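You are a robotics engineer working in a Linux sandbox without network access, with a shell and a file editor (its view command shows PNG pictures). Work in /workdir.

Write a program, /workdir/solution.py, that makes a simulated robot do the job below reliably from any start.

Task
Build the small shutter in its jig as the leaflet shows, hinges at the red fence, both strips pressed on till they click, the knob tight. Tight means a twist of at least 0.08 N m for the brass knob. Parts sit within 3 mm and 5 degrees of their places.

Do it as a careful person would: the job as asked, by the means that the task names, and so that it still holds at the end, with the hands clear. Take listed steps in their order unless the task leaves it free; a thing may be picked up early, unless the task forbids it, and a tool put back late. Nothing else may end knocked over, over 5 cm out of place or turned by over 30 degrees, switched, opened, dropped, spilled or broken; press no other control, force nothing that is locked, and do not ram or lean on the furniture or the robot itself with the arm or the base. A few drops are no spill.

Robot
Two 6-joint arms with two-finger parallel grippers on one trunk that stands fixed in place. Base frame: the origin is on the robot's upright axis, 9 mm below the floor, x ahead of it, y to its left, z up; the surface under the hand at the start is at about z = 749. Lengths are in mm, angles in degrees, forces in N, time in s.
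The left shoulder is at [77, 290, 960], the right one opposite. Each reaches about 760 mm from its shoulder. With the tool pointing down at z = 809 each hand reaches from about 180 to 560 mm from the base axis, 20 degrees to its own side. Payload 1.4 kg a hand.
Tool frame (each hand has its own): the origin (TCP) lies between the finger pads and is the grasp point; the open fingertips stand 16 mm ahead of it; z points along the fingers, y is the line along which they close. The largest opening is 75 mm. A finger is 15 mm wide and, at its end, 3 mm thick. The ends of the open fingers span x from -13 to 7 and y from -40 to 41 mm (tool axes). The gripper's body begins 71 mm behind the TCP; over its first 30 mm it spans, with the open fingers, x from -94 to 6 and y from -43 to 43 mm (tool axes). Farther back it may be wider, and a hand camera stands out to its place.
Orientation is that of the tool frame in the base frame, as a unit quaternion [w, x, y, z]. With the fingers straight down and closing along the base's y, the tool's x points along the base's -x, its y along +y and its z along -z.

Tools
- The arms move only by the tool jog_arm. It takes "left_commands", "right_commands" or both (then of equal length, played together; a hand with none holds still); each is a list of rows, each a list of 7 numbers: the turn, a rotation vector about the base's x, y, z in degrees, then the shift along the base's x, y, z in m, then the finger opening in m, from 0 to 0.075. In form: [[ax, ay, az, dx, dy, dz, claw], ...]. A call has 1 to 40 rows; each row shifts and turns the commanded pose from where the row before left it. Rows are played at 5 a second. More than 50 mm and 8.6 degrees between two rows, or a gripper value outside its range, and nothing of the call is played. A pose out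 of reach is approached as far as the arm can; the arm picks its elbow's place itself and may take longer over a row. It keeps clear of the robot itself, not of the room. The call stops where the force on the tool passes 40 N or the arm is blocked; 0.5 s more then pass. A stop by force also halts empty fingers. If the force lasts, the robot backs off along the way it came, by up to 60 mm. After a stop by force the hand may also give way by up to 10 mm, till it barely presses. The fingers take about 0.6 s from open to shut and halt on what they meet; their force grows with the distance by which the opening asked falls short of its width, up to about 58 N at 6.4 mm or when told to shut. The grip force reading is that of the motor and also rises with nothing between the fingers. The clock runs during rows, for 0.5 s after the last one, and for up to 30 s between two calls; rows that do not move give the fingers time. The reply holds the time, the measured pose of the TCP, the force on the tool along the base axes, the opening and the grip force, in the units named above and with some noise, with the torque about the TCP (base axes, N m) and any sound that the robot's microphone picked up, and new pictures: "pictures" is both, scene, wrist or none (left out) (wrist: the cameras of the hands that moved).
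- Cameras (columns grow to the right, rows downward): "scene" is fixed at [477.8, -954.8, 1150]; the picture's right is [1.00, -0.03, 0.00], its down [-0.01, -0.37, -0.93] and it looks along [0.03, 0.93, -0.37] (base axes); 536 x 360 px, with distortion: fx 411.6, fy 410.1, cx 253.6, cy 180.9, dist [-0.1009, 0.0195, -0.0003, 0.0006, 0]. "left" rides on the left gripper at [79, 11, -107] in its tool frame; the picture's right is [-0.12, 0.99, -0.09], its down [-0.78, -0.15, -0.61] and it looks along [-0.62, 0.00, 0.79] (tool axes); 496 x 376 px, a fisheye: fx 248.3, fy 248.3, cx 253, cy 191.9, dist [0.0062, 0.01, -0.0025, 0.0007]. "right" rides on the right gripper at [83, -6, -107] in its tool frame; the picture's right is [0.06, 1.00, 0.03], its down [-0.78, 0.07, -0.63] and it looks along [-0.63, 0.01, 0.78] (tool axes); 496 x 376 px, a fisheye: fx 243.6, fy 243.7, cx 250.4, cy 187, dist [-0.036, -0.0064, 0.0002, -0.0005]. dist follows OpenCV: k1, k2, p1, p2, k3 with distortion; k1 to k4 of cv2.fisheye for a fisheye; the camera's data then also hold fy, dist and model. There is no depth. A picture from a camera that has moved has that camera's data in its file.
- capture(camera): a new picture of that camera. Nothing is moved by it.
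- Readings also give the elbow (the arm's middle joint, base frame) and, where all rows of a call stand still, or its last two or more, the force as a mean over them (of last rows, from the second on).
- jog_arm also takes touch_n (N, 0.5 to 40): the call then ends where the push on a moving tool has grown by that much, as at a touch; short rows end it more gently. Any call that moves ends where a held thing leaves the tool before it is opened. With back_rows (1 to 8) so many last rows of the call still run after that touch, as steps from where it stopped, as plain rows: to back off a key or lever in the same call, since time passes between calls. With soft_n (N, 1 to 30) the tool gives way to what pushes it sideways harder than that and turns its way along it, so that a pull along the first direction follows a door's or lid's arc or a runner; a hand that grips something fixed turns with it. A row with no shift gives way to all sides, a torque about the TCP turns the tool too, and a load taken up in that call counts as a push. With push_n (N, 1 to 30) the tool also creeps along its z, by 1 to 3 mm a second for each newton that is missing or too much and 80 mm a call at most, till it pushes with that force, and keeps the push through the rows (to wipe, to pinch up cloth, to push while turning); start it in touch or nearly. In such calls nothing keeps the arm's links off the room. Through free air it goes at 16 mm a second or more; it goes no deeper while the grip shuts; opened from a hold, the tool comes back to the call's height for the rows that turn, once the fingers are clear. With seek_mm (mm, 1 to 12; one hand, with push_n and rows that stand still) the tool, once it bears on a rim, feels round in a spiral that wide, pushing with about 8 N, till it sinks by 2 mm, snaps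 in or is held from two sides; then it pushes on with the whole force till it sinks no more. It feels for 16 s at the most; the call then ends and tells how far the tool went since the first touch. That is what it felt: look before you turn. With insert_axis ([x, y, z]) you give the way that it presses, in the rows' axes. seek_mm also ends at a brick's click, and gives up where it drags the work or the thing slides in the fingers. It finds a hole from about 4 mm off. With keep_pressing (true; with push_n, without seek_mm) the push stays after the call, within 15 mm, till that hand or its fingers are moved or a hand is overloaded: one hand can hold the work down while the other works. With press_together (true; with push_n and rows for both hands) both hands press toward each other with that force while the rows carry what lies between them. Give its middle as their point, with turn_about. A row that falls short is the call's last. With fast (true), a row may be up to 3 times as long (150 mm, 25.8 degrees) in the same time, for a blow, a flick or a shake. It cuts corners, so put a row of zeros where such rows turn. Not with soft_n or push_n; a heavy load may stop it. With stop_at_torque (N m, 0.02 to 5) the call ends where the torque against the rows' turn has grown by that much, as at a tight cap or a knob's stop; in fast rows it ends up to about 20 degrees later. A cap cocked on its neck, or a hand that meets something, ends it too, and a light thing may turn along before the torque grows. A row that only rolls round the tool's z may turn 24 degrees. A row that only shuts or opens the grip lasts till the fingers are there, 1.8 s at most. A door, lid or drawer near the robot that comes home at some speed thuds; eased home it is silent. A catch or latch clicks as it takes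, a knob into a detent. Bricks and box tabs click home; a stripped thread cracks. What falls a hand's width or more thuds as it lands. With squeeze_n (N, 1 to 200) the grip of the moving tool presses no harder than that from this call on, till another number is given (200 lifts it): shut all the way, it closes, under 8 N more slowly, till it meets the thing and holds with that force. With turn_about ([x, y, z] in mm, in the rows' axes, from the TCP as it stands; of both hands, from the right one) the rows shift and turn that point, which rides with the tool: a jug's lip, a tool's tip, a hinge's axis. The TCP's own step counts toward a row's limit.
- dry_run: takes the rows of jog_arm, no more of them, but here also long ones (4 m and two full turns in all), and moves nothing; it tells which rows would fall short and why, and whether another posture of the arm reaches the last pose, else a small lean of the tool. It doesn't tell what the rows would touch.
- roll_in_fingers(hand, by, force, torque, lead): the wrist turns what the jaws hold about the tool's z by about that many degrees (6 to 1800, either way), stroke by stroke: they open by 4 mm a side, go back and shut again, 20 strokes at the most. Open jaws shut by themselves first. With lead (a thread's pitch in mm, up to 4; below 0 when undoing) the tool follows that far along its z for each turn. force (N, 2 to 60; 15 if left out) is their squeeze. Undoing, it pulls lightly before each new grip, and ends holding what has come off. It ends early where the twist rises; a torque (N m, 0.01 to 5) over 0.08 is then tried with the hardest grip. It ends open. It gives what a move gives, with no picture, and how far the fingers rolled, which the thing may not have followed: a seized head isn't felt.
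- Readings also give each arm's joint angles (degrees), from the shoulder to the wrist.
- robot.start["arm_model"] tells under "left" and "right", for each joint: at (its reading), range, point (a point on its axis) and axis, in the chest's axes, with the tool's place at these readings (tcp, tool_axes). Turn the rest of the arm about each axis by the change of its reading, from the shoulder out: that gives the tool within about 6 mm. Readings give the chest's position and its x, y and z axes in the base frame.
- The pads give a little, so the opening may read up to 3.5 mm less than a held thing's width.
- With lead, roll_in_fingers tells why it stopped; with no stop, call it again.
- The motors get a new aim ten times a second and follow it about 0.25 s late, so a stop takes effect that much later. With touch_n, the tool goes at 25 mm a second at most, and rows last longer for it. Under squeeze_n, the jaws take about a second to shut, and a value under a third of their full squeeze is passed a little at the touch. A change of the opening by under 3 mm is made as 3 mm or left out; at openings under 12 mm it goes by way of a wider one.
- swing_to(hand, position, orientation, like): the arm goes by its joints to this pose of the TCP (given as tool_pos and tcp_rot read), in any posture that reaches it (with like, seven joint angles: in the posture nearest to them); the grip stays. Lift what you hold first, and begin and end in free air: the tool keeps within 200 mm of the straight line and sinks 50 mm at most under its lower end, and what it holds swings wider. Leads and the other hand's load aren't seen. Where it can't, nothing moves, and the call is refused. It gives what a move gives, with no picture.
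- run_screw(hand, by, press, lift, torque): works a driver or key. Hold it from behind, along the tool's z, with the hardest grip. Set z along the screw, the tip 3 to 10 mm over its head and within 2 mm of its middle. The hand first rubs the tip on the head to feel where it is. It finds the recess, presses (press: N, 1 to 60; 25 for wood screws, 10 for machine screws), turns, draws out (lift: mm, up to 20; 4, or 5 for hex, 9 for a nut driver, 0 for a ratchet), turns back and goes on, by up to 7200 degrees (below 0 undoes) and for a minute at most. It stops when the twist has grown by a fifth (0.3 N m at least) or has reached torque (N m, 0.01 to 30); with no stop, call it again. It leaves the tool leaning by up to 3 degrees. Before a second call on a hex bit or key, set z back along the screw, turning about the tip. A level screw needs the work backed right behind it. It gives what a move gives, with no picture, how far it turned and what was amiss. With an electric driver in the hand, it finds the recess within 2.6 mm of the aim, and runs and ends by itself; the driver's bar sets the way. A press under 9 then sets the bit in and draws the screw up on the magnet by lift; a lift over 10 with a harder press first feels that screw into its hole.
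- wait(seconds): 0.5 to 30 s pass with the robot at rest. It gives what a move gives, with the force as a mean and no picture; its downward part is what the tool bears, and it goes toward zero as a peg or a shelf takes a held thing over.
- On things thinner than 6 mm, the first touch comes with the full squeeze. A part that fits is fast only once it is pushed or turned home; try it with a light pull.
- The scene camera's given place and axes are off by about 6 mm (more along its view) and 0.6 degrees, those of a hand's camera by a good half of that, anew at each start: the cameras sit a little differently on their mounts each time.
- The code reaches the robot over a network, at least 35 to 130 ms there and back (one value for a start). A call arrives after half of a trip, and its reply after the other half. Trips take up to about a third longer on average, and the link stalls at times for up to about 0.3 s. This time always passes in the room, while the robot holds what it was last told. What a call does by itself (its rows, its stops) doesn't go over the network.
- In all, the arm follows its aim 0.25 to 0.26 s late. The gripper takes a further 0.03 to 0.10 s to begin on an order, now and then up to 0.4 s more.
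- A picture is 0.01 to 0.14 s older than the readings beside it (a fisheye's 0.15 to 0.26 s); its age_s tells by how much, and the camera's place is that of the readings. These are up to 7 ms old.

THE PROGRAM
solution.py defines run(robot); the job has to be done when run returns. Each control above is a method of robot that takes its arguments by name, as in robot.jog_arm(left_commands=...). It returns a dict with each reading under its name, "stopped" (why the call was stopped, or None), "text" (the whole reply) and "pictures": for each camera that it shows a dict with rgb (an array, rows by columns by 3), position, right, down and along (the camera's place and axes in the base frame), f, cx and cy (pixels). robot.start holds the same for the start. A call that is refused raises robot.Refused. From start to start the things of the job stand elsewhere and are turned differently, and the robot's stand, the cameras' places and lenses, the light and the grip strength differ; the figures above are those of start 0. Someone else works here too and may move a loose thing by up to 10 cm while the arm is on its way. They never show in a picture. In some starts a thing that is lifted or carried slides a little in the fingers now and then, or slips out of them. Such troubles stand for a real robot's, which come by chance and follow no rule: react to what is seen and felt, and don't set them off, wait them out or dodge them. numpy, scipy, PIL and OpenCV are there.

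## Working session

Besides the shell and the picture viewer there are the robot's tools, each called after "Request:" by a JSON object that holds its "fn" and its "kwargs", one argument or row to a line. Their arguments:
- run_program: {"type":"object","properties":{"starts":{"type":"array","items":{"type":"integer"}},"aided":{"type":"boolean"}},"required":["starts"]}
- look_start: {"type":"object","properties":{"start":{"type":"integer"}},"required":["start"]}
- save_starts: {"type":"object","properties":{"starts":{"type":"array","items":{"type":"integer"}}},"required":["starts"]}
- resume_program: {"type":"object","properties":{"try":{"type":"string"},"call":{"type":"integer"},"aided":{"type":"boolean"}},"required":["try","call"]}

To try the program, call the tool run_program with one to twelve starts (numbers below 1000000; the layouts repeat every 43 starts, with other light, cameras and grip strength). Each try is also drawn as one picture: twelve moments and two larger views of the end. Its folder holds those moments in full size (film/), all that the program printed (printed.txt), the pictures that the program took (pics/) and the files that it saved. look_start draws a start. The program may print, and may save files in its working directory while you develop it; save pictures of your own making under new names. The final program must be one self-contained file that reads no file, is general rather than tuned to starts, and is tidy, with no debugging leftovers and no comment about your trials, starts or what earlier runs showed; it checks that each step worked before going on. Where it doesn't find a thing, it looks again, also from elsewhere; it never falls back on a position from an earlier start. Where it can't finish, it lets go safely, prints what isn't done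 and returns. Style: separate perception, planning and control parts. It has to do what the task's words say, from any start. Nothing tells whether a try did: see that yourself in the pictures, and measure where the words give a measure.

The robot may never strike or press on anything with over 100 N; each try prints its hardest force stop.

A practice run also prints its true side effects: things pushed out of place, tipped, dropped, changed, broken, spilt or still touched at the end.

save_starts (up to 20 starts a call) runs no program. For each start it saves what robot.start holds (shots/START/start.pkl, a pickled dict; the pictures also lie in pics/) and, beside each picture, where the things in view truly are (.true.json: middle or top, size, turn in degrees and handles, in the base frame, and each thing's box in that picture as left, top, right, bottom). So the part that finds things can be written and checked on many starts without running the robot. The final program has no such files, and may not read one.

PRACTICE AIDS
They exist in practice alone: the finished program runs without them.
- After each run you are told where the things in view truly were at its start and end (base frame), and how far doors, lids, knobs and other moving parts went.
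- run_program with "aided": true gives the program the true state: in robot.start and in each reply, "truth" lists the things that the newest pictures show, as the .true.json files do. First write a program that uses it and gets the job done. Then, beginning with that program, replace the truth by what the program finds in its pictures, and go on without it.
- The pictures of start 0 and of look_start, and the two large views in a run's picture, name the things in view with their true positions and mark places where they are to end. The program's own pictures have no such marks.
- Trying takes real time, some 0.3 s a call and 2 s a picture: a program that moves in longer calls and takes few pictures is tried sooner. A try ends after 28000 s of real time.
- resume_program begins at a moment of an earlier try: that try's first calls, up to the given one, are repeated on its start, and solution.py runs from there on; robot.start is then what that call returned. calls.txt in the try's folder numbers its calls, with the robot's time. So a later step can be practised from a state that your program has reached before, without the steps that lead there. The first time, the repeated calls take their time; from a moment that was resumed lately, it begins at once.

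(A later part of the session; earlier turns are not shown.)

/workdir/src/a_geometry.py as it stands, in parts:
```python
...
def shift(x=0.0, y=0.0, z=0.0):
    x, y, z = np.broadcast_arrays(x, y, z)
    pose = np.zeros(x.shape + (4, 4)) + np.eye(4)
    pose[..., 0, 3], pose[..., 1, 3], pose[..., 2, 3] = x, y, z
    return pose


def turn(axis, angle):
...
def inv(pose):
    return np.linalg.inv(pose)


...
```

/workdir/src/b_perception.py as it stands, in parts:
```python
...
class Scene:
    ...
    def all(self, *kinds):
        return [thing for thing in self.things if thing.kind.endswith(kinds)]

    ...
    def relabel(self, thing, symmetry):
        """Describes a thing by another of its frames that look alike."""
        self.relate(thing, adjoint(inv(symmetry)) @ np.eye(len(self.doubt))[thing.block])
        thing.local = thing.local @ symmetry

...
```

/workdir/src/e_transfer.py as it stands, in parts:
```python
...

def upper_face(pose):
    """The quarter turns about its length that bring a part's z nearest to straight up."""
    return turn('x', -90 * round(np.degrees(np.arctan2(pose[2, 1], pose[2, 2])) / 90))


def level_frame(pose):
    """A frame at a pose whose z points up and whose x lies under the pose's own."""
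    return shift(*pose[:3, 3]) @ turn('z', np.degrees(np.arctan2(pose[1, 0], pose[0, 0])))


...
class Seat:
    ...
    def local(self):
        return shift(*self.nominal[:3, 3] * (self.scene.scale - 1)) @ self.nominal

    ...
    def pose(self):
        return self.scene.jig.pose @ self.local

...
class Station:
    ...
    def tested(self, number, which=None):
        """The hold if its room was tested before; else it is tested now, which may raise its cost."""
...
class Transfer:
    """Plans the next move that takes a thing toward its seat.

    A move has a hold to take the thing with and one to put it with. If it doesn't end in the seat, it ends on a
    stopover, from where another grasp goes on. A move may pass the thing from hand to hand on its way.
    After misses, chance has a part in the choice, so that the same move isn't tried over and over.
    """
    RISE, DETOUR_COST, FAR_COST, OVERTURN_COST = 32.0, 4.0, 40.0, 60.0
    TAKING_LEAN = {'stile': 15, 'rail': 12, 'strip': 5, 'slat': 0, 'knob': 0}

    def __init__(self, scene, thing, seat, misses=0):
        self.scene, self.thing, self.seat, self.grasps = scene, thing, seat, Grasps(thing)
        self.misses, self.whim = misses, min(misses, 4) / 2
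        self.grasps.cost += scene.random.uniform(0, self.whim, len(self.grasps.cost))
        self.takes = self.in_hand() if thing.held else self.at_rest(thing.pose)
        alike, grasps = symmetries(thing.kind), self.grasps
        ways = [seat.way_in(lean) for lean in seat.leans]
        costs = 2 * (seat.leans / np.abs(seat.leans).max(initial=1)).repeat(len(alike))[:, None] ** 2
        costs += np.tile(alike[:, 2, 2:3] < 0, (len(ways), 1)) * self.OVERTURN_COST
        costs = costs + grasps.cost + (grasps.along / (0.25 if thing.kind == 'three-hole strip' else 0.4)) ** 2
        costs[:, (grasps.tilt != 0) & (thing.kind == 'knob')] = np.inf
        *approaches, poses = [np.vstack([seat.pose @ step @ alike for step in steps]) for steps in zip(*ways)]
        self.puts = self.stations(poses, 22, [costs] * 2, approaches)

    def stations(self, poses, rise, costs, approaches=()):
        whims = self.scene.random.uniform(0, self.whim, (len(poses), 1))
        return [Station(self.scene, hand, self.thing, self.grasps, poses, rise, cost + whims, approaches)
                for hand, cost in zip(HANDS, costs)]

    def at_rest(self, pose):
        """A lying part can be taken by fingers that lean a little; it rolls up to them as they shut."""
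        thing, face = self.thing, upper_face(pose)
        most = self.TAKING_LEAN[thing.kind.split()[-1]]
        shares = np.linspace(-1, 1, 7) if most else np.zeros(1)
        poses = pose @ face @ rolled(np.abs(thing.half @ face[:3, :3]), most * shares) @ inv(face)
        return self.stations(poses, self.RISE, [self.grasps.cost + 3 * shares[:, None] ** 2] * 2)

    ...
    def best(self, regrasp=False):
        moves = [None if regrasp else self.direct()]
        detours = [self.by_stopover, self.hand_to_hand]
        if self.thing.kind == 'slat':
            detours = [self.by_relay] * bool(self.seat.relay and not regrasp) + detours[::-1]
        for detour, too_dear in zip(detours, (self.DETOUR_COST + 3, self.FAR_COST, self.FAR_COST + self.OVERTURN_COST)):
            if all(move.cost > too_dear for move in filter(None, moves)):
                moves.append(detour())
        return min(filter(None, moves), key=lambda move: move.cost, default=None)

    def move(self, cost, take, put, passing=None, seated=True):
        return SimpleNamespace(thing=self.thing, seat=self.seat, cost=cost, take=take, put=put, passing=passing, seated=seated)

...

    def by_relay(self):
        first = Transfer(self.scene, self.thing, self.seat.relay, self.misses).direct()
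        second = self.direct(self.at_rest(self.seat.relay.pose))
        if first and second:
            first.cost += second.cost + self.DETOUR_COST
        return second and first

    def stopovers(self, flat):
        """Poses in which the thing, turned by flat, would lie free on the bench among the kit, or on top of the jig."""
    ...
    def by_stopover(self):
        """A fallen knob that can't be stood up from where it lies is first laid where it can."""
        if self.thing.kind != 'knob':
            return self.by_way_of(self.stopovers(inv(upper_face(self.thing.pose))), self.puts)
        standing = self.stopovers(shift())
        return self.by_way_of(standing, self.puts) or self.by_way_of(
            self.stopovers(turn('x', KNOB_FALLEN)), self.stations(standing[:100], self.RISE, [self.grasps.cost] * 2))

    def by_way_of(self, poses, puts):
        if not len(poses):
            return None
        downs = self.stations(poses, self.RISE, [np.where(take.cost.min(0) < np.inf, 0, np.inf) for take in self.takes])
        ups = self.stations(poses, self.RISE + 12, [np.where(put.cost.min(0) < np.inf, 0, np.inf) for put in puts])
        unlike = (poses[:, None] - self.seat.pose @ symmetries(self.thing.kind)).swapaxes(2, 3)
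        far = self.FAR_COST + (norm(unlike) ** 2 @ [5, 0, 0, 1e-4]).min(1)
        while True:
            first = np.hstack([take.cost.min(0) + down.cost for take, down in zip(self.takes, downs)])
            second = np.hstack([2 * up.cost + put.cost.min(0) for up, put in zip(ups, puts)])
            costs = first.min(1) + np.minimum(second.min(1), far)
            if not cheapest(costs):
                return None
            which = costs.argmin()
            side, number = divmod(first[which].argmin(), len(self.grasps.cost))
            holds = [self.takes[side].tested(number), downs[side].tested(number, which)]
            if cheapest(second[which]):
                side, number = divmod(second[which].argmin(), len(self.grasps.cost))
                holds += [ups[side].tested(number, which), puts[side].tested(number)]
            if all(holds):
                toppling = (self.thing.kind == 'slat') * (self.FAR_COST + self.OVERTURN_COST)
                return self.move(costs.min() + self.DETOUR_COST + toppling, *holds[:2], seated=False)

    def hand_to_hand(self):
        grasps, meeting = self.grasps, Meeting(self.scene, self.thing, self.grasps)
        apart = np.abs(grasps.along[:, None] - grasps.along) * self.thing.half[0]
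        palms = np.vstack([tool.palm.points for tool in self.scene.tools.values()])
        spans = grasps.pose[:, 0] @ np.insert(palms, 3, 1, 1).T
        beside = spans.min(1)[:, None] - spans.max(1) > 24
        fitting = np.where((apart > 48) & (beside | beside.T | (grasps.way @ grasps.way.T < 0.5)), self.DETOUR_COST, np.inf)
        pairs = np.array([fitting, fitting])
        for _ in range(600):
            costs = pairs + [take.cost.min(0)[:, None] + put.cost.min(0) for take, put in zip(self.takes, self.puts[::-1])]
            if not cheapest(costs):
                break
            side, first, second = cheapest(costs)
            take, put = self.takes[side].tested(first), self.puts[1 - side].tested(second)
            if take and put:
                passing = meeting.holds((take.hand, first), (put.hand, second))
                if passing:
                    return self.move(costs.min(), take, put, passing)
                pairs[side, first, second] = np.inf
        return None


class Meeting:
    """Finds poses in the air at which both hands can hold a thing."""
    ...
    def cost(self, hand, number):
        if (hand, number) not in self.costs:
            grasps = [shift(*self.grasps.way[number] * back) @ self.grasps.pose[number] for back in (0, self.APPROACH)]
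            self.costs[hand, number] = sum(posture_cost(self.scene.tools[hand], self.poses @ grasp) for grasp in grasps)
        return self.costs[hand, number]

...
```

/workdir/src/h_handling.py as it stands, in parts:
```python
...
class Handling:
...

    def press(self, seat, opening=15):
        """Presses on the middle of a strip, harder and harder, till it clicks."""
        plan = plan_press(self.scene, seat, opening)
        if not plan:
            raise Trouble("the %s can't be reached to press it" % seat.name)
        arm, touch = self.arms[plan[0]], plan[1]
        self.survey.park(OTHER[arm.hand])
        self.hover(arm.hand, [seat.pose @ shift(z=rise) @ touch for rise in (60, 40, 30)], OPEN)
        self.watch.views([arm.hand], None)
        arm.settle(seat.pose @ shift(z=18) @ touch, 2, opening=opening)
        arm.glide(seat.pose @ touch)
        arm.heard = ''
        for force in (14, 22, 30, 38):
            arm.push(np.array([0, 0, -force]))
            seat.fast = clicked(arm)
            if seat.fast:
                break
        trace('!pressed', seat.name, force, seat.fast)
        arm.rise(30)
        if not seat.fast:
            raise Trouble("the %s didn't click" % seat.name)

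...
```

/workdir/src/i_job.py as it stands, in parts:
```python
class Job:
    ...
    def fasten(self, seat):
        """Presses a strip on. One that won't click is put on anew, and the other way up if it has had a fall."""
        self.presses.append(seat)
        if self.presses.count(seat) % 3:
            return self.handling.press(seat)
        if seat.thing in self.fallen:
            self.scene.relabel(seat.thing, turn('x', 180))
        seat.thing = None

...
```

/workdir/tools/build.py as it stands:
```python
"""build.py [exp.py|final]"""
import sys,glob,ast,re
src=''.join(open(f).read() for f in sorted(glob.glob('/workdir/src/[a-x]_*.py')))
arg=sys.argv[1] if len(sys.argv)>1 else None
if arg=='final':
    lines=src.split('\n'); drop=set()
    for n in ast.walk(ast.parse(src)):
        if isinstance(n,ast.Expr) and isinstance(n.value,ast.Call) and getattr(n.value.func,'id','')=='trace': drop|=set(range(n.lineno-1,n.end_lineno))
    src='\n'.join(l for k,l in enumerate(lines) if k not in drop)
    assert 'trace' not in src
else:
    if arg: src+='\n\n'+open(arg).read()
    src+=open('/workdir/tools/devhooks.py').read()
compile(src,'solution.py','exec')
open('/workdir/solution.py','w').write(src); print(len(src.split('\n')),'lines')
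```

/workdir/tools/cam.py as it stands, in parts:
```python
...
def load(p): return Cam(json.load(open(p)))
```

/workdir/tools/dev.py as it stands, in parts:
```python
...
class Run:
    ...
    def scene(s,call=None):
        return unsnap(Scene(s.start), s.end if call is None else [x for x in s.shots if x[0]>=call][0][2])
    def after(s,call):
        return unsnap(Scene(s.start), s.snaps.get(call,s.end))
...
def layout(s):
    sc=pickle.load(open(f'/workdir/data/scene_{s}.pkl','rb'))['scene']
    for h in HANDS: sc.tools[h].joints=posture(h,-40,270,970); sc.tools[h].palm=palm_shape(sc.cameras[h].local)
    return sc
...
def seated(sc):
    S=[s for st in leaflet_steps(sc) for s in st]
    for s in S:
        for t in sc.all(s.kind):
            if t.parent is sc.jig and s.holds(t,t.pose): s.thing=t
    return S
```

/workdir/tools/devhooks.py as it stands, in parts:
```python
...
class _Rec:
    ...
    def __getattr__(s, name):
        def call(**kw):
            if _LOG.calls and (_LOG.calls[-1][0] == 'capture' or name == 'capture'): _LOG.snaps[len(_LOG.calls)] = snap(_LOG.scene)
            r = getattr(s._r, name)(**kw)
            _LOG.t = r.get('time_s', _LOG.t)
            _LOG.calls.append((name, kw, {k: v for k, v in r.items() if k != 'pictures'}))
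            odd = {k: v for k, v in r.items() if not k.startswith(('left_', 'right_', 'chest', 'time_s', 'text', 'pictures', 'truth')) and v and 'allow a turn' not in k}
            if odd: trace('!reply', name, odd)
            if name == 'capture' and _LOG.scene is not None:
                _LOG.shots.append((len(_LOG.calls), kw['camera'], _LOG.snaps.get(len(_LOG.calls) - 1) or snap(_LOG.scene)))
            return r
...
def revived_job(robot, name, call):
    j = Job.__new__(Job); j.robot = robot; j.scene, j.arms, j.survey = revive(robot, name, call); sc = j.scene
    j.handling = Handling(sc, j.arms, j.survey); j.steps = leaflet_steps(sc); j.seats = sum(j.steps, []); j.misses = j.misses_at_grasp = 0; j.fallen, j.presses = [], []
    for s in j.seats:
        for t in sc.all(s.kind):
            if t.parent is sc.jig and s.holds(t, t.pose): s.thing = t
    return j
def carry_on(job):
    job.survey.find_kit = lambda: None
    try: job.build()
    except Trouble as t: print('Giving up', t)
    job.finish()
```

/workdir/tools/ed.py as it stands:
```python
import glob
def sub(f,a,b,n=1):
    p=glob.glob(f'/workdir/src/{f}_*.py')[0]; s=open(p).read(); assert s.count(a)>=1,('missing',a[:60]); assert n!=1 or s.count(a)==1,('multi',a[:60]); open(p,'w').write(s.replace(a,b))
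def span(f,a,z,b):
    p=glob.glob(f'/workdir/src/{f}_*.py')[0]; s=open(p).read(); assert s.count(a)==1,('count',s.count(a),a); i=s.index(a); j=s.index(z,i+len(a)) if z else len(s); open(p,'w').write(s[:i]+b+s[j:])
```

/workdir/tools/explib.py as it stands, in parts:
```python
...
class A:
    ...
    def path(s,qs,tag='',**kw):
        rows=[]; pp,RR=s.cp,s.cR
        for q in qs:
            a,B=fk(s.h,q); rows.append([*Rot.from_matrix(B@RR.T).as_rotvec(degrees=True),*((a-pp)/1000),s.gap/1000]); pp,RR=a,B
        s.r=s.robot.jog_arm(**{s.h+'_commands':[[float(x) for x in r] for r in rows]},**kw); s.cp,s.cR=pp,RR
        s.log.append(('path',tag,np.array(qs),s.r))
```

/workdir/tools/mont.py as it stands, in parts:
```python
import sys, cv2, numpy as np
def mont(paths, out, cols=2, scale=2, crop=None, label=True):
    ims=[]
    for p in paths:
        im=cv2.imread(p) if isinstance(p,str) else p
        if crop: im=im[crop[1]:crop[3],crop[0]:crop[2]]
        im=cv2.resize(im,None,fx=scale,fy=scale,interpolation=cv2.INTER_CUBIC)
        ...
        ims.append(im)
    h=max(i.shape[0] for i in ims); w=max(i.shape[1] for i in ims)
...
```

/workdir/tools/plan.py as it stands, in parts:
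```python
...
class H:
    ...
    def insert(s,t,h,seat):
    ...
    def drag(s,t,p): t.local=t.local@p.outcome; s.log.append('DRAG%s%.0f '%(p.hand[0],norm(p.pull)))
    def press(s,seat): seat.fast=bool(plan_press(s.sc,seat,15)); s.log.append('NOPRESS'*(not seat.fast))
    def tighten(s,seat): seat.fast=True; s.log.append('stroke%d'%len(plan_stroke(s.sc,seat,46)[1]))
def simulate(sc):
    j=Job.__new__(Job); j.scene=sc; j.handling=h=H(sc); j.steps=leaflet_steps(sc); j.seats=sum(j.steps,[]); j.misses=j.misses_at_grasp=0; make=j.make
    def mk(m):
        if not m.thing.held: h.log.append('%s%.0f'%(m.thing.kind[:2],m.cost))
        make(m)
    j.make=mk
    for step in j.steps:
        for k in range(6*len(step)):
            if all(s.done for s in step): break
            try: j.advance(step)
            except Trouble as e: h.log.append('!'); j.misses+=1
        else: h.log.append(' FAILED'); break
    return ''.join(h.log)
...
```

```bash
cd /workdir && grep -v "fixed\|settle\|sight" runs/039_start33/trace.txt | cut -c1-120 | head -24
```

```text
0|0 moves [np.float64(48.8)]
0|0 move two-hole strip 48.81 False right right False False
8|943 down 1.08 [ 0.31  0.61 -1.43 -0.01  0.22  0.09]
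9|944 gripped 30.40 31.81 [ 0.4   0.48 -1.15  0.    0.2   0.09]
10|946 moves [np.float64(46.4)]
10|946 move two-hole strip 46.40 True right right False False
15|962 set down [ 0.46 -2.79 -2.92  0.46 -0.17  0.22]
17|966 moves [np.float64(48.8)]
17|966 move two-hole strip 48.85 False right right False False
23|977 down 5.22 [-3.44 -3.32 -4.04  0.47 -0.21 -0.27]
25|981 gripped 30.40 31.81 [-0.71 -0.31 -1.9  -0.01 -0.04  0.11]
26|983 moves [np.float64(46.4)]
26|983 move two-hole strip 46.40 True right right False False
30|991 set down [ 0.01 -1.17  0.1   0.07 -0.15 -0.13]
32|994 moves [np.float64(48.8)]
32|994 move two-hole strip 48.84 False right right False False
40|1010 down 1.48 [-1.12 -0.14 -1.06 -0.01 -0.17  0.15]
41|1012 gripped 30.40 31.81 [-1.03  0.02 -0.84 -0.07 -0.13  0.17]
42|1014 moves [np.float64(46.4)]
42|1014 move two-hole strip 46.40 True right right False False
46|1022 set down [-0.66 -0.94 -0.87  0.5  -0.13 -0.02]
48|1025 moves [np.float64(48.8)]
48|1025 move two-hole strip 48.84 False right right False False
54|1036 down 0.88 [-0.24  0.62 -0.88 -0.09  0.11  0.09]
```

```bash
cd /workdir && cat > /tmp/t5.py <<'EOF'
exec(open('/workdir/tools/dev.py').read())
for name,call in (('038_start33',416),('038_start34',598)):
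  R=Run(name); sc=R.after(min(c for c in R.snaps if c>=call)); S=seated(sc)
  for k in (-3,-2):
    seat=S[k]; t=sc.all(seat.kind)[0]; sc.relabel(t,turn('x',180))
    tr=Transfer(sc,t,seat); print([np.isfinite(s.cost.min(0)).sum() for s in tr.takes+tr.puts])
    t0=time.time(); m=tr.hand_to_hand(); print(m and m.cost,time.time()-t0,[np.isfinite(s.cost.min(0)).sum() for s in tr.takes+tr.puts])
EOF
timeout 500 python3 /tmp/t5.py
```

```text
[np.int64(0), np.int64(54), np.int64(0), np.int64(162)]
None 0.05279541015625 [np.int64(0), np.int64(54), np.int64(0), np.int64(162)]
[np.int64(0), np.int64(47), np.int64(64), np.int64(162)]
6.83887500495241 0.12183308601379395 [np.int64(0), np.int64(47), np.int64(64), np.int64(162)]
[np.int64(28), np.int64(95), np.int64(62), np.int64(162)]
6.834919306720311 0.1358201503753662 [np.int64(28), np.int64(95), np.int64(62), np.int64(162)]
[np.int64(0), np.int64(97), np.int64(18), np.int64(42)]
15.217474829925704 0.13255715370178223 [np.int64(0), np.int64(97), np.int64(18), np.int64(42)]
```

```bash
cd /workdir && cat > exp/flip.py <<'EOF'
def run(robot):
    job = revived_job(robot, '038_start33', 416); t = job.scene.all('three-hole strip')[0]
    job.scene.relabel(t, turn('x', 180)); job.fallen.append(t)
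    job.steps = [job.steps[-2][1:]]
    carry_on(job)
EOF
python3 tools/build.py exp/flip.py
```

```text
2902 lines
```

Request:
{"fn": "resume_program", "kwargs": {
  "try": "038_start33",
  "call": 416,
  "aided": true
}}

```text
start 33: the program ran to its end; ended at 1275 s after 141 calls; force stops 1, the hardest at 67 N; side effects: none; picture: runs/040_start33/film.png
truly, at the start (base frame, mm): hinged stile middle [435.0, -421.0, 752.0], turned -11.0 degrees; studded stile middle [366.0, -516.0, 757.0], turned 1.0 degrees; cross rail middle [529.0, 129.0, 741.0], turned -3.0 degrees; cross rail middle [676.0, 52.0, 741.0], turned -92.0 degrees; louver slat middle [419.0, 265.0, 754.0], turned -100.0 degrees; louver slat middle [413.0, 235.0, 754.0], turned -100.0 degrees; louver slat middle [408.0, 204.0, 754.0], turned -100.0 degrees; louver slat middle [402.0, 174.0, 754.0], turned -100.0 degrees; louver slat middle [397.0, 144.0, 754.0], turned -100.0 degrees; louver slat middle [391.0, 113.0, 754.0], turned -100.0 degrees; louver slat middle [386.0, 83.0, 754.0], turned -100.0 degrees; louver slat middle [380.0, 53.0, 754.0], turned -100.0 degrees; two-hole strip middle [425.0, -600.0, 749.0], turned -5.0 degrees; three-hole strip middle [429.0, -658.0, 749.0], turned -2.0 degrees; brass knob middle [581.0, -330.0, 747.0], turned 80.0 degrees; slat rack middle [400.0, 159.0, 742.0], turned -100.0 degrees
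truly, at the end (base frame, mm): hinged stile middle [520.0, -217.0, 762.0], turned -99.0 degrees; studded stile middle [351.0, -191.0, 767.0], turned -99.0 degrees; cross rail middle [456.0, -63.0, 765.0], turned 82.0 degrees; cross rail middle [411.0, -344.0, 765.0], turned -99.0 degrees; louver slat middle [446.0, -132.0, 759.0], turned -99.0 degrees; louver slat middle [450.0, -103.0, 759.0], turned -99.0 degrees; louver slat middle [441.0, -161.0, 759.0], turned -99.0 degrees; louver slat middle [437.0, -189.0, 759.0], turned -99.0 degrees; louver slat middle [432.0, -218.0, 759.0], turned 81.0 degrees; louver slat middle [428.0, -246.0, 759.0], turned 81.0 degrees; louver slat middle [423.0, -275.0, 759.0], turned -99.0 degrees; louver slat middle [419.0, -303.0, 759.0], turned -99.0 degrees; two-hole strip middle [425.0, -600.0, 749.0], turned -5.0 degrees; three-hole strip middle [351.0, -191.0, 777.0], turned -99.0 degrees; brass knob middle [581.0, -330.0, 747.0], turned 80.0 degrees; strip rest middle [427.0, -628.0, 740.0], turned -93.0 degrees
Not done: two-hole strip, knob.
calls 141 pics 33 cpu 10
```

```bash
cd /workdir && grep -v "fixed\|settle\|sight\|moves\|inserted" runs/040_start33/trace.txt | cut -c1-120 | head -70
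```

```text
0|0 move three-hole strip 6.84 False right left True True
8|944 down 1.55 [-0.27  1.31 -1.53 -0.46  0.08  0.09]
9|945 gripped 30.70 31.81 [-0.68  0.04 -1.49 -0.09 -0.13  0.17]
10|947 move three-hole strip 6.15 True right left True True
19|973 taken 30.70 [ 1.21 -0.15  0.91 -0.13 -0.52  0.54]
22|983 move three-hole strip 0.64 True left left False True
30|1000 lined 3.93 [ 1.13 -0.93  0.67  1.12 -3.77 -0.4 ] [0.3  0.25 0.25 0.79 0.09 0.07]
33|1003 lined 1.82 [-0.18 -0.05  0.   -0.19 -1.81 -0.41] [0.27 0.23 0.23 0.69 0.09 0.06]
36|1005 lined 0.68 [ 0.46  0.21 -1.35  0.46 -0.44 -1.17] [0.25 0.21 0.22 0.62 0.09 0.06]
41|1029 felt 59.00 7.14 [  2.72   2.27 -11.28] [ -3.92  -0.36 -10.89] [ -1.19   1.47 -11.24]
46|1036 in three-hole strip left [ 1.1  0.1  0.1  1.1 -0.1  3.5]
51|1041 sits three-hole strip [155. 150.  61.  44.] [ 0.6  0.   0.   0.6 -0.2 -0. ]
57|1060 pushed [  0   0 -14] [ 1.8  0.3 10.2] [-0.02  0.38  0.15 -0.83  1.11 -0.1 ]
59|1064 pushed [  0   0 -22] [-0.6 -0.8 20.5] [-0.01  0.19  0.09 -0.3   0.31 -0.1 ]
61|1070 pushed [  0   0 -30] [-0.1 -0.7 25.8] [ 0.07 -0.05  0.61 -0.81  0.42 -0.1 ]
63|1076 pushed [  0   0 -38] [ 0.2 -0.7 32. ] [ 0.01  0.74  0.67 -0.56  0.4  -0.2 ]
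64|1078 !pressed three-hole strip 38 False
65|1080 !trouble the three-hole strip didn't click
70|1090 pushed [  0   0 -14] [-0.5  0.1 10.5] [ 0.01  0.15  0.24 -1.    0.7  -0.1 ]
72|1094 pushed [  0   0 -22] [ 0.8  0.4 20. ] [ 0.08  0.06  0.27 -0.4   0.4  -0.  ]
74|1099 !reply jog_arm {'stopped': 'stopped in row 12 (right hand): the force on the tool passed its limit at 67 N (the 
74|1099 stopped right stopped in row 12 (right hand): the force on the tool passed its limit at 67 N (the readings are f
74|1099 pushed [  0   0 -30] [0.4 0.2 0.3] [ 0.05 -0.01  0.09  1.8  -0.33 -0.29]
75|1101 !reply jog_arm {'stops so far': '1, the hardest at 67 N'}
76|1105 !reply jog_arm {'stops so far': '1, the hardest at 67 N'}
76|1105 pushed [  0   0 -38] [-2.2 -1.  35.5] [ 0.02  0.95  0.33 -0.54  0.94 -0.11]
77|1107 !reply jog_arm {'stops so far': '1, the hardest at 67 N'}
77|1107 !pressed three-hole strip 38 False
78|1109 !reply jog_arm {'stops so far': '1, the hardest at 67 N'}
78|1109 !trouble the three-hole strip didn't click
78|1109 move three-hole strip 7.61 False right left True True
79|1116 !reply jog_arm {'stops so far': '1, the hardest at 67 N'}
81|1120 !reply jog_arm {'stops so far': '1, the hardest at 67 N'}
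82|1123 !reply jog_arm {'stops so far': '1, the hardest at 67 N'}
84|1125 !reply jog_arm {'stops so far': '1, the hardest at 67 N'}
85|1128 !reply jog_arm {'stops so far': '1, the hardest at 67 N'}
85|1128 down -0.59 [ 1.21 -0.31  0.6  -0.01 -0.06 -0.07]
86|1129 !reply jog_arm {'stops so far': '1, the hardest at 67 N'}
86|1129 gripped 30.70 31.81 [ 1.81 -0.35  0.75 -0.14 -0.07  0.05]
87|1131 !reply jog_arm {'stops so far': '1, the hardest at 67 N'}
87|1131 move three-hole strip 7.37 True right left True True
88|1140 !reply jog_arm {'stops so far': '1, the hardest at 67 N'}
89|1142 !reply jog_arm {'stops so far': '1, the hardest at 67 N'}
90|1144 !reply jog_arm {'stops so far': '1, the hardest at 67 N'}
91|1152 !reply jog_arm {'stops so far': '1, the hardest at 67 N'}
94|1156 !reply jog_arm {'stops so far': '1, the hardest at 67 N'}
95|1158 !reply jog_arm {'stops so far': '1, the hardest at 67 N'}
96|1161 !reply jog_arm {'stops so far': '1, the hardest at 67 N'}
97|1163 !reply jog_arm {'stops so far': '1, the hardest at 67 N'}
98|1165 !reply jog_arm {'stops so far': '1, the hardest at 67 N'}
98|1165 taken 30.70 [-1.19 -0.   -0.86 -0.04 -0.24  0.26]
99|1166 !reply jog_arm {'stops so far': '1, the hardest at 67 N'}
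100|1169 !reply jog_arm {'stops so far': '1, the hardest at 67 N'}
101|1177 !reply jog_arm {'stops so far': '1, the hardest at 67 N'}
101|1177 move three-hole strip 2.59 True left left False True
102|1185 !reply jog_arm {'stops so far': '1, the hardest at 67 N'}
103|1186 !reply jog_arm {'stops so far': '1, the hardest at 67 N'}
104|1190 !reply jog_arm {'stops so far': '1, the hardest at 67 N'}
107|1194 !reply jog_arm {'stops so far': '1, the hardest at 67 N'}
108|1196 !reply jog_arm {'stops so far': '1, the hardest at 67 N'}
109|1199 !reply jog_arm {'stops so far': '1, the hardest at 67 N'}
110|1201 !reply jog_arm {'stops so far': '1, the hardest at 67 N'}
112|1201 lined 1.21 [-0.13 -0.71  0.22 -0.14 -1.17 -1.22] [0.3  0.31 0.29 0.96 0.14 0.07]
113|1204 !reply jog_arm {'stops so far': '1, the hardest at 67 N'}
114|1212 !reply jog_arm {'stops so far': '1, the hardest at 67 N'}
115|1221 !reply jog_arm {'stops so far': '1, the hardest at 67 N'}
116|1223 !reply jog_arm {'stops so far': '1, the hardest at 67 N'}
117|1224 !reply jog_arm {'stops so far': '1, the hardest at 67 N'}
117|1224 felt 47.00 8.58 [  2.87   2.28 -10.68] [ -5.02  -1.09 -11.87] [ -2.28   1.68 -12.12]
118|1226 !reply jog_arm {'stops so far': '1, the hardest at 67 N'}
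```

```bash
cd /workdir; sed -i "s/'time_s', 'text', 'pictures', 'truth'))/'time_s', 'text', 'pictures', 'truth', 'stops so'))/" tools/devhooks.py; cat > /tmp/t5.py <<'EOF'
exec(open('/workdir/tools/dev.py').read())
d=pickle.load(open('/workdir/runs/040_start33/log.pkl','rb'))
print(d['calls'][73][2]['text'][:900])
for i in range(55,77):
    r=d['calls'][i][2]
    if 'time_s' in r: print(i+1,len(d['calls'][i][1].get('right_commands',[])),r['right_tool_pos'],r['right_finger_gap'],r['right_contact_force'],r['right_joint angles'])
EOF
python3 /tmp/t5.py; grep -h "pushed\|pressed" runs/040_start33/trace.txt | tail -4; grep -h '!pressed' runs/03[678]*/trace.txt | grep True | awk '{print $(NF-1)}' | sort | uniq -c;  grep -l "passed its limit" runs/03[5678]*/trace.txt
```

```text
time_s: 1098.8
left_tool_pos: [310.1, 412.4, 971.0]
left_tcp_rot: [0.005, -0.208, 0.978, 0.0]
left_contact_force: [-0.1, 0.4, -0.6]
left_wrist_torque: [0.01, 0.01, -0.01]
left_finger_gap: 74.6
left_gripper_force: 0.0
left_joint angles: [-24.2, 9.5, 0.0, 96.2, 73.7, 89.9, -0.2]
left_elbow: [118.1, 325.9, 1220.1]
right_tool_pos: [346.1, -192.0, 797.8]
right_tcp_rot: [-0.026, 0.261, 0.965, 0.002]
right_contact_force: [0.4, 0.2, 0.3]
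right_wrist_torque: [0.04, 0.01, 0.03]
right_finger_gap: 15.4
right_gripper_force: 0.1
right_joint angles: [14.0, 28.8, 0.0, 113.1, 40.6, 88.4, 44.2]
right_elbow: [202.9, -263.9, 1191.0]
right joints allow a turn about the tool's z of: [70.0, -170.0]
chest position: [-0.1, 0.1, 960.1]
chest axes: [[1.0, 0.0, 0.0], [0.0, 1.0, 0.0], [0.0, 0.0, 1.0]]
stops so far: 1, the hardest at 67 N
stopped in row 12 (right hand): the force on the tool passed its limit at 67 N 
56 11 [352.6, -189.6, 799.4] 15.4 [-1.0, -0.5, -0.1] [14.0, 29.0, 0.0, 112.1, 40.4, 88.1, 44.3]
57 10 [354.7, -192.6, 795.8] 15.4 [1.8, 0.3, 10.2] [14.0, 29.4, 0.0, 112.3, 39.6, 89.2, 44.2]
58 3 [354.1, -191.0, 796.8] 15.4 [-1.0, 0.3, -0.2] [14.2, 29.3, 0.0, 112.2, 39.8, 89.1, 44.3]
59 13 [354.4, -192.0, 795.2] 15.4 [-0.6, -0.8, 20.5] [14.2, 29.5, 0.0, 112.3, 39.5, 89.4, 44.2]
60 5 [354.3, -191.1, 796.8] 15.4 [1.2, 0.3, -1.2] [14.2, 29.3, 0.0, 112.2, 39.7, 89.1, 44.2]
61 16 [353.8, -192.2, 794.5] 15.4 [-0.1, -0.7, 25.8] [14.3, 29.2, 0.0, 112.8, 38.9, 89.5, 44.1]
62 6 [354.4, -191.4, 796.8] 15.4 [0.5, 0.3, 1.0] [14.2, 29.0, 0.0, 112.7, 39.2, 89.1, 44.0]
63 18 [350.2, -193.7, 790.6] 15.4 [0.2, -0.7, 32.0] [14.2, 29.7, 0.0, 113.3, 38.6, 89.5, 43.8]
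64 7 [354.0, -191.3, 796.3] 15.4 [-0.3, -0.7, 2.6] [14.2, 28.9, 0.0, 112.8, 39.0, 89.1, 43.8]
65 8 [355.2, -191.6, 827.2] 15.4 [1.2, 1.1, 0.4] [14.2, 25.1, 0.0, 110.2, 45.2, 89.3, 43.8]
66 4 [349.4, -192.0, 855.1] 74.6 [0.4, 0.2, -1.0] [14.1, 22.2, 0.0, 107.6, 52.0, 88.7, 44.1]
68 13 [352.1, -190.3, 816.1] 15.4 [-0.1, -0.2, 0.2] [14.0, 26.7, 0.0, 111.0, 43.7, 88.3, 44.2]
69 11 [352.0, -190.6, 798.2] 15.4 [-2.8, 0.0, 0.6] [13.9, 28.9, 0.0, 112.7, 39.8, 88.2, 44.6]
70 10 [354.4, -192.1, 795.6] 15.4 [-0.5, 0.1, 10.5] [13.9, 29.0, 0.0, 112.9, 38.8, 88.9, 44.5]
71 3 [354.3, -191.3, 796.7] 15.4 [-0.2, -0.4, 0.0] [13.9, 28.9, 0.0, 112.8, 39.0, 88.7, 44.5]
72 13 [354.1, -192.1, 795.2] 15.4 [0.8, 0.4, 20.0] [14.0, 29.0, 0.0, 113.1, 38.6, 89.1, 44.5]
73 5 [354.4, -191.1, 796.6] 15.4 [-1.1, -0.1, 1.6] [14.0, 28.8, 0.0, 113.0, 38.8, 88.7, 44.5]
74 16 [346.1, -192.0, 797.8] 15.4 [0.4, 0.2, 0.3] [14.0, 28.8, 0.0, 113.1, 40.6, 88.4, 44.2]
75 6 [349.5, -192.5, 797.0] 15.4 [-0.6, -0.4, 0.4] [14.0, 28.8, 0.0, 113.1, 39.9, 88.8, 44.2]
76 18 [347.3, -195.9, 790.6] 15.4 [-2.2, -1.0, 35.5] [14.1, 29.8, 0.0, 113.4, 39.3, 89.7, 44.1]
77 7 [351.2, -193.5, 796.3] 15.4 [-1.1, -1.2, 5.7] [14.1, 28.8, 0.0, 113.2, 39.3, 89.4, 44.1]
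76|1105 pushed [  0   0 -38] [-2.2 -1.  35.5] [ 0.02  0.95  0.33 -0.54  0.94 -0.11]
77|1107 !pressed three-hole strip 38 False
133|1256 pushed [  0   0 -14] [ 1.2  1.2 12.5] [-0.2   0.16  0.18 -0.49  0.39 -0.1 ]
134|1257 !pressed three-hole strip 14 True
     43 14
      6 22
```

```bash
cd /workdir && grep -n "upper_face" src/*.py tools/*.py; cat > /tmp/e.py <<'EOF'
import sys; sys.path.insert(0,'tools')
from ed import *
span('e','def upper_face(pose):','def level_frame','''def upper_face(up):
    """The quarter turns about its length that bring a part's z nearest to a direction in its frame."""
    return turn('x', -90 * round(np.degrees(np.arctan2(up[1], up[2])) / 90))


''')
sub('e',"upper_face(pose)\n","upper_face(pose[2])\n")
sub('e',"inv(upper_face(self.thing.pose))","inv(upper_face(self.up))")
sub('e',"""else self.at_rest(thing.pose)
""","""else self.at_rest(thing.pose)
        self.up = self.grasps.way[self.grasps.adopted] if thing.held else thing.pose[2, :3]
""")
span('e','        detours = [self.by_stopover, self.hand_to_hand]','            if all(move.cost','''        detours = [(self.hand_to_hand, self.FAR_COST), (self.by_turning_over, self.FAR_COST)]
        if self.thing.kind == 'slat':
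            detours = [(self.by_relay, self.DETOUR_COST + 6)] * (not regrasp) + detours + [(self.by_stopover, self.TOPPLING_COST)]
        else:
            detours = [(self.by_stopover, self.DETOUR_COST + 3)] + detours
        for detour, too_dear in detours:
''')
sub('e',"RISE, DETOUR_COST, FAR_COST, OVERTURN_COST = 32.0, 4.0, 40.0, 60.0","RISE, DETOUR_COST, FAR_COST, OVERTURN_COST, TOPPLING_COST = 32.0, 4.0, 40.0, 60.0, 100.0")
sub('e',"(self.thing.kind == 'slat') * (self.FAR_COST + self.OVERTURN_COST)","self.TOPPLING_COST * (self.thing.kind == 'slat')")
sub('e',"""    def by_relay(self):
""","""    def by_relay(self):
        if not self.seat.relay:
            return None
""")
sub('e',"""    def hand_to_hand(self):
        grasps, meeting = self.grasps, Meeting(self.scene, self.thing, self.grasps)
""",'''    def by_turning_over(self):
        """A part that is the wrong way up goes to the other hand, in a grasp that could lay it down the right way up."""
        if self.up[2] > 0.5 or self.thing.kind == 'knob':
            return None
        costs = [self.grasps.cost + self.FAR_COST / 2] * 2
        return self.hand_to_hand(self.stations(self.stopovers(shift())[:100], self.RISE, costs))

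    def hand_to_hand(self, puts=None):
        grasps, meeting, puts = self.grasps, Meeting(self.scene, self.thing, self.grasps), puts or self.puts
''')
sub('e',"zip(self.takes, self.puts[::-1])]","zip(self.takes, puts[::-1])]")
sub('e',"self.puts[1 - side].tested(second)","puts[1 - side].tested(second)")
sub('h',"def press(self, seat, opening=15):","def press(self, seat, forces, opening=15):")
sub('h',"for force in (14, 22, 30, 38):","for force in forces:")
sub('i',"""        if self.presses.count(seat) % 3:
            return self.handling.press(seat)
""","""        count = self.presses.count(seat) % 3
        if count:
            return self.handling.press(seat, (14, 19, 24) if count == 1 else (22, 28))
""")
EOF
python3 /tmp/e.py; cat > tools/fall.py <<'EOF'
"""fall.py layouts: planning for parts that lie the wrong way up"""
import sys; A=sys.argv[1:]; sys.argv=sys.argv[:1]
exec(open('/workdir/tools/plan.py').read().split("if __name__")[0])
for s in A:
    sc=layout(int(s)); r=np.random.default_rng(int(s))
    for t in sc.all('stile','rail','strip'):
        a=r.choice([90,270]) if 'stile' in t.kind else 180
        t.local=t.local@turn('x',a)
    t0=time.time(); print(s,simulate(sc),round(time.time()-t0),flush=True)
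EOF
sed -i 's/j.misses=j.misses_at_grasp=0; make/j.misses=j.misses_at_grasp=0; j.fallen=[]; j.presses=[]; make/; s/def press(s,seat):/def press(s,seat,f):/' tools/plan.py
(timeout 560 python3 tools/fall.py 33 1 5 6 13 20 2>&1 | tail &  timeout 560 python3 tools/fall.py 2 3 7 11 14 22 2>&1 | tail; wait)
```

```text
src/e_transfer.py:17:def upper_face(pose):
src/e_transfer.py:241:        thing, face = self.thing, upper_face(pose)
src/e_transfer.py:316:            return self.by_way_of(self.stopovers(inv(upper_face(self.thing.pose))), self.puts)
33 st9x> hi25x>_hi1 cr6x> cr8x> sl1 sl1 sl2 sl4 sl11 sl1 sl11 sl1 sl10 sl7 th7x> tw26x>_tw9 kn2 stroke31 37
1 kn9_st8x> hi10x> cr7x> cr27x>_cr5 sl4 sl3 sl2 sl2 sl2 sl1 sl1 sl1 th6x> tw7x> kn1 stroke32 45
5 st8x> hi9x> cr6x> cr11x> sl3 sl3 sl3 sl2 sl2 sl2 sl2 sl2 tw5x> th6x> kn1 stroke29 26
6 kn7_st9x> hi10x> cr6x> cr11x> sl6 sl4 sl3 sl3 sl2 sl2 sl2 sl1 th6x> tw6x> kn1 stroke32 27
13 kn11_st8x> hi14x> cr7x> cr28x>_cr4 sl4 sl3 sl3 sl3 sl2 sl2 sl1 sl1 th7x> tw8x> kn1 stroke32 36
20 hi8x> st10x> cr6x> cr12x> sl2 sl2 sl2 sl1 sl1 sl1 sl1 sl1 th6x> tw6x> kn2 stroke32 33
2 kn10_st9x> hi11x> cr7x> cr27x>_cr9_cr1 sl6 sl5 sl5 sl3 sl5 sl4 sl4[OUT j[12. 21. 22.] r[5, 2, 16]] sl3 th7x> tw9x> kn1 stroke32 40
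3 kn6_st10x> hi12x> cr6x> cr8x> sl8 sl1 sl6 sl5 sl3 sl3 sl2 sl1 sl1 th6x> tw7x> kn1 stroke31 46
7 st8x> hi19x> cr6x> cr9x> sl2 sl2 sl2 sl7 sl7 sl4 sl4 sl3 th6x> tw7x> kn1 stroke26 42
11 kn48_st10x> hi16x> cr6x> cr13x> sl5 sl4 sl3 sl3 sl2 sl2 sl1 sl1 th6x> tw7x> kn4 stroke31 38
14 kn9_st9x> hi19x> cr6x> cr10x> sl9 sl8 sl6 sl4 sl3 sl3 sl2 sl2 th6x> tw7x> kn1 stroke32 36
22 kn9_st9x> hi15x> cr6x> cr29x>_cr6 sl5 sl4 sl3 sl3 sl2 sl2 sl1 sl1 th6x> tw6x> kn1 stroke31 41
```

```bash
cd /workdir && python3 tools/build.py && sed -n 95,330p src/b_perception.py
```

```text
2908 lines
    @property
    def pose(self):
        return self.parent.pose @ self.local if self.parent else self.local

    def own_twists(self):
        return adjoint(self.pose)

    def twists(self):
        """How this frame moves in the base frame with each number of the filter's state."""
        matrix = self.parent.twists() if self.parent else np.zeros((6, len(self.scene.doubt)))
        matrix[:, self.block] = self.own_twists()
        return matrix

    def nudge(self, change):
        self.local = self.local @ from_twist(change)


class Thing(Node):
    def __init__(self, scene, kind):
        super().__init__(scene, scene.table, np.eye(4), np.zeros(6))
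        self.kind, self.shape, self.found = kind, SHAPES[kind], False

    @property
    def half(self):
        return self.shape.half * self.scene.scale

    @property
    def held(self):
        return isinstance(self.parent, Tool)

    def body(self, pose=None):
        return self.shape, (self.pose if pose is None else pose) @ np.diag([self.scene.scale] * 3 + [1])


class Tool(Node):
    """Where a hand truly is: each joint has a fixed offset, sags under weight and has some play.

    As the elbow comes straight, the whole arm also strays by some millimetres.
    """
    PLAY = np.array([0.12, 0.06, 0.06, 0.09, 0.08, 0.08, 4.5, 4.5, 3.0])

    def __init__(self, scene, hand, joints, palm):
        self.hand, self.joints, self.palm, self.gap, self.cache = hand, joints, palm, OPEN, (None, None, None)
        shoulder = Node(scene, None, shift(*SHOULDER[hand]) @ turn('y', -1), [1.2, 1.2, 1.5, 0.2, 0.35, 0.1])
        super().__init__(scene, shoulder, np.r_[np.zeros(6), 0, 0.06, 0.045, 0.3, 0.55, 1.1, 0 * self.PLAY],
                         [0.45, 0.3, 0.3, 2.4, 1.9, 2.2, 0, 0.02, 0.02, 0.12, 0.15, 0.4, *self.PLAY])

    def errors(self, joints):
        return self.local[:6] + self.local[6:12] * weight_torques(joint_frames(self.hand, joints)) + self.local[12:18]

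    @staticmethod
    def straying(joints):
        return turn('z', joints[0])[:3, :3] * np.interp(joints[2], (22, 28, 40, 56), (1.4, 1, 0.45, 0))

    def frames_at(self, joints):
        mount = shift(*self.straying(joints) @ self.local[18:]) @ self.parent.pose @ shift(*-SHOULDER[self.hand])
        return [mount @ frame for frame in joint_frames(self.hand, joints + self.errors(joints))]

    def roughly_for(self, poses):
        return backward(self.hand, shift(*SHOULDER[self.hand]) @ inv(self.parent.pose) @ poses) - self.local[:6]

    def joints_for(self, pose):
        """The readings at which the tool truly has this pose."""
        joints = self.roughly_for(pose)
        for _ in range(3):
            true = self.roughly_for(shift(*-self.straying(joints) @ self.local[18:]) @ pose) + self.local[:6]
            joints = true - self.errors(joints)
        return joints

    @property
    def frames(self):
        if self.cache[0] is not self.joints or self.cache[1] is not self.local:
            self.cache = self.joints, self.local, self.frames_at(self.joints)
        return self.cache[2]

    @property
    def pose(self):
        return self.frames[6]

    def hand_bodies(self, pose, gap):
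        return [(FINGERS[side], pose @ shift(y=side * gap / 2)) for side in (-1, 1)] + [(self.palm, pose)]

    def arm_bodies(self, frames, gap):
        """The shapes and poses of the hand and of the links behind it."""
        return self.hand_bodies(frames[6], gap) + [(WRIST_MOTORS, frames[4]), (FOREARM_TUBE, frames[3])]

    def bodies(self):
        return self.arm_bodies(self.frames, self.gap)

    def own_twists(self):
        twists = joint_twists(self.frames)
        return np.c_[twists, twists * weight_torques(self.frames), twists, np.eye(6, 3) @ self.straying(self.joints)]

    def nudge(self, change):
        self.local = self.local + change

    def follow(self, joints, gap):
        """Takes new readings; what was known about the play fades as the joints move."""
        moved = np.abs(joints - self.joints)
        keep = np.exp(-np.r_[moved / 15, [moved[2] / 40] * 3] - norm(moved) / 100)
        play = np.arange(self.block.start + 12, self.block.stop)
        self.joints, self.gap, self.local = joints, gap, self.local * np.r_[np.ones(12), keep]
        doubt = self.scene.doubt
        doubt[play] *= keep[:, None]
        doubt[:, play] *= keep
        doubt[play, play] += (1 - keep ** 2) * self.PLAY ** 2


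class Match:
    """How many samples of a thing's long and of its short edges were in view, and how many of them were seen."""

    def __init__(self, counts=(0, 0, 0, 0)):
        self.counts = np.array(counts, float)
        self.long, self.long_seen, self.short, self.short_seen = counts
        self.total, self.seen = self.long + self.short, self.long_seen + self.short_seen
        self.share = self.seen / max(self.total, 1)
        self.score = self.seen - 0.45 * self.total
        self.ends_amiss = self.short_seen < 0.25 * self.short - 1.5

    def __add__(self, other):
        return Match(self.counts + other.counts)


class Scene:
    """All that is believed about the bench and the arms, with one covariance; its first number is the kit's size."""

    def __init__(self, start):
        self.scale, self.doubt, self.nodes = 1.0, np.array([[0.025 ** 2]]), []
        self.random = np.random.default_rng(0)
        self.table = Node(self, None, shift(z=740.0), [0, 0, 9, 0, 0, 0])
        self.tools, self.cameras, self.lenses, self.grey = {}, {}, {}, dict.fromkeys(HANDS, 0.0)
        for hand in HANDS:
            picture = start['pictures'][hand]
            joints, given = read_joints(hand, start), shift(*picture['position'])
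            given[:3, :3] = Rotation.from_matrix(np.c_[picture['right'], picture['down'], picture['along']]).as_matrix()
            mount = inv(forward(hand, joints)) @ given
            self.tools[hand] = Tool(self, hand, joints, palm_shape(mount))
            self.cameras[hand] = Node(self, self.tools[hand], mount, [2.5, 2.5, 3.5, 0.2, 0.2, 0.2])
            self.lenses[hand] = Lens(picture)
        first_joints = [tool.block.start for tool in self.tools.values()]
        self.doubt[np.ix_(first_joints, first_joints)] += SHARED_SWING_ERROR ** 2
        self.things = [Thing(self, kind) for kind in list(SHAPES) + ['cross rail'] + ['slat'] * 7]
        self.jig, self.bench = self.all('jig')[0], None

    def all(self, *kinds):
        return [thing for thing in self.things if thing.kind.endswith(kinds)]

    def known(self):
        return [thing for thing in self.things if thing.found]

    def mark_bench(self):
        """Notes the outline of all that is known, in the jig's frame: within it there surely is bench."""
        points = np.vstack([apply(inv(self.jig.pose) @ thing.body()[1], thing.shape.points) for thing in self.known()])
        self.bench = points[ConvexHull(points[:, :2]).vertices]

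    # ---- the filter

    def enrol(self, node, spread):
        block = slice(len(self.doubt), len(self.doubt) + len(spread))
        self.doubt = np.pad(self.doubt, (0, len(spread)))
        self.doubt[block, block] = np.diag(np.square(spread))
        self.nodes.append(node)
        return block

    def nudge(self, change):
        self.scale += change[0]
        for node in self.nodes:
            if change[node.block].any():
                node.nudge(change[node.block])

    def save(self):
        return self.scale, self.doubt.copy(), [dict(vars(node)) for node in self.nodes]

    def restore(self, saved):
        self.scale, self.doubt = saved[0], saved[1].copy()
        for node, fields in zip(self.nodes, saved[2]):
            vars(node).update(fields)

    def put(self, thing, parent, local, spread):
        """Believes a thing to be at this pose in its parent; the spread is given along the thing's own axes."""
        thing.parent, thing.local, thing.found = parent, local, True
        grows = local[:3, 3] * ([0, 0, 1] if parent is self.table else isinstance(parent, Thing))
        relation = np.zeros((6, len(self.doubt)))
        relation[:3, 0] = grows @ local[:3, :3] / self.scale
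        self.relate(thing, relation)
        self.loosen(thing, spread)

    def relate(self, thing, relation):
        self.doubt[thing.block] = relation @ self.doubt
        self.doubt[:, thing.block] = self.doubt @ relation.T

    def loosen(self, thing, spread, frame=None):
        """Allows that a thing has moved by about this much, along its own axes or those of the given frame."""
        motion = np.diag(spread) if frame is None else adjoint(inv(thing.pose) @ frame) * spread
        self.doubt[thing.block, thing.block] += motion @ motion.T

    def attach(self, thing, parent):
        """Lets a thing ride with another parent from where it is."""
        self.relate(thing, adjoint(inv(thing.pose)) @ (thing.twists() - parent.twists()))
        thing.parent, thing.local = parent, inv(parent.pose) @ thing.pose

    def relabel(self, thing, symmetry):
        """Describes a thing by another of its frames that look alike."""
        self.relate(thing, adjoint(inv(symmetry)) @ np.eye(len(self.doubt))[thing.block])
        thing.local = thing.local @ symmetry

    def spread(self, thing, other):
        """The standard deviation of a thing's pose against another frame, along the thing's axes."""
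        relation = adjoint(inv(thing.pose)) @ (thing.twists() - other.twists())
        return np.sqrt(np.abs(np.diag(relation @ self.doubt @ relation.T)))

    def constrain(self, thing, parent, local, spread):
        """Takes in that a thing must be about at this pose in the given frame."""
        relation = adjoint(inv(thing.pose)) @ (thing.twists() - parent.twists())
        gain = self.doubt @ relation.T @ inv(relation @ self.doubt @ relation.T + np.diag(np.square(spread)))
        self.nudge(gain @ to_twist(inv(thing.pose) @ parent.pose @ local))
        self.doubt -= gain @ relation @ self.doubt

    # ---- what a picture should show

    def enter(self, view):
        """Sets the arms as they were for this view and gives the pose of its camera."""
        for hand in HANDS:
            self.tools[hand].follow(view.joints[hand], view.gaps[hand])
        camera = self.cameras[view.hand].pose
        if view.clear is None:
            bodies = self.tools[view.hand].bodies()[:3] + self.tools[OTHER[view.hand]].bodies() + [(CHEST, shift())]
            view.clear = self.lenses[view.hand].clear_field([(shape, inv(camera) @ pose) for shape, pose in bodies])
        return camera

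    def cast(self, origin, rays):
        """What each ray meets first: how far along, which material and the normal there."""
        depth = (self.table.pose[2, 3] - origin[2]) / np.minimum(rays[:, 2], -1e-6)
        material, normal = np.full(len(rays), WOOD), np.tile([0.0, 0, 1], (len(rays), 1))
        for thing in self.known():
            shape, pose = thing.body()
```

```bash
cd /workdir && grep -n "def refit(" -A32 src/c_finder.py; grep -n "def enter" -A22 src/b_perception.py | head -40
```

```text
219:    def refit(self, views, first_doubt, orders):
220-        """Fits the arms' errors and all known things anew. A false match misleads later ones, so orders are compared."""
221-        scene, results = self.scene, []
222-        scene.doubt = first_doubt.copy()
223-        for thing in scene.known():
224-            scene.put(thing, thing.parent, thing.local, FIRST_SPREAD.get(thing.kind, ROUGHLY_LEVEL))
225-        things, start = [thing for thing in scene.known() if thing.kind not in FITTINGS[1:]], scene.save()
226-        for _ in range(orders):
227-            scene.restore(start)
228-            score = 0
229-            for view in scene.random.permutation(views):
230-                before, match = scene.save(), sum(scene.track(view, things).values(), Match())
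231-                score += match.score
232-                if match.share < 0.6:
233-                    scene.restore(before)
234-            results.append((score, scene.save()))
235-        trace('refit', [round(result[0]) for result in results])
236-        scene.restore(max(results, key=lambda result: result[0])[1])
237-
238-    def unexplained(self, points, parts=True):
239-        """Which points are on the bench, in front of the leaflet and, if so asked, not on a known part."""
240-        on_jig = apply(inv(self.scene.jig.pose), points)
241-        free = (np.abs(on_jig[..., 0]) < 680) & (on_jig[..., 1] > -260) & (on_jig[..., 1] < 560)
242-        for thing in self.scene.known():
243-            local = apply(inv(thing.pose), points)
244-            if thing.kind == 'leaflet':
245-                free &= (local[..., 1] < 0) | (np.abs(local[..., 0]) > thing.half[0] + 0.1 * local[..., 1])
246-            elif parts and thing.kind not in FITTINGS:
247-                local = apply(inv(thing.pose), points * [1, 1, 0] + [0, 0, thing.pose[2, 3]])
248-                free &= (np.abs(local) > thing.half + 5).any(-1)
249-        return free
250-
251-    def leaflet(self, views):
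315:    def enter(self, view):
316-        """Sets the arms as they were for this view and gives the pose of its camera."""
317-        for hand in HANDS:
318-            self.tools[hand].follow(view.joints[hand], view.gaps[hand])
319-        camera = self.cameras[view.hand].pose
320-        if view.clear is None:
321-            bodies = self.tools[view.hand].bodies()[:3] + self.tools[OTHER[view.hand]].bodies() + [(CHEST, shift())]
322-            view.clear = self.lenses[view.hand].clear_field([(shape, inv(camera) @ pose) for shape, pose in bodies])
323-        return camera
324-
325-    def cast(self, origin, rays):
326-        """What each ray meets first: how far along, which material and the normal there."""
327-        depth = (self.table.pose[2, 3] - origin[2]) / np.minimum(rays[:, 2], -1e-6)
328-        material, normal = np.full(len(rays), WOOD), np.tile([0.0, 0, 1], (len(rays), 1))
329-        for thing in self.known():
330-            shape, pose = thing.body()
331-            back = inv(pose)
332-            index, along, piece, facing = shape.cast(apply(back, origin), rays @ back[:3, :3].T)
333-            nearer = along < depth[index]
334-            index = index[nearer]
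335-            depth[index], material[index] = along[nearer], shape.material[piece[nearer]]
336-            normal[index] = unit(facing[nearer] @ pose[:3, :3].T)
337-        return depth, material, normal
```

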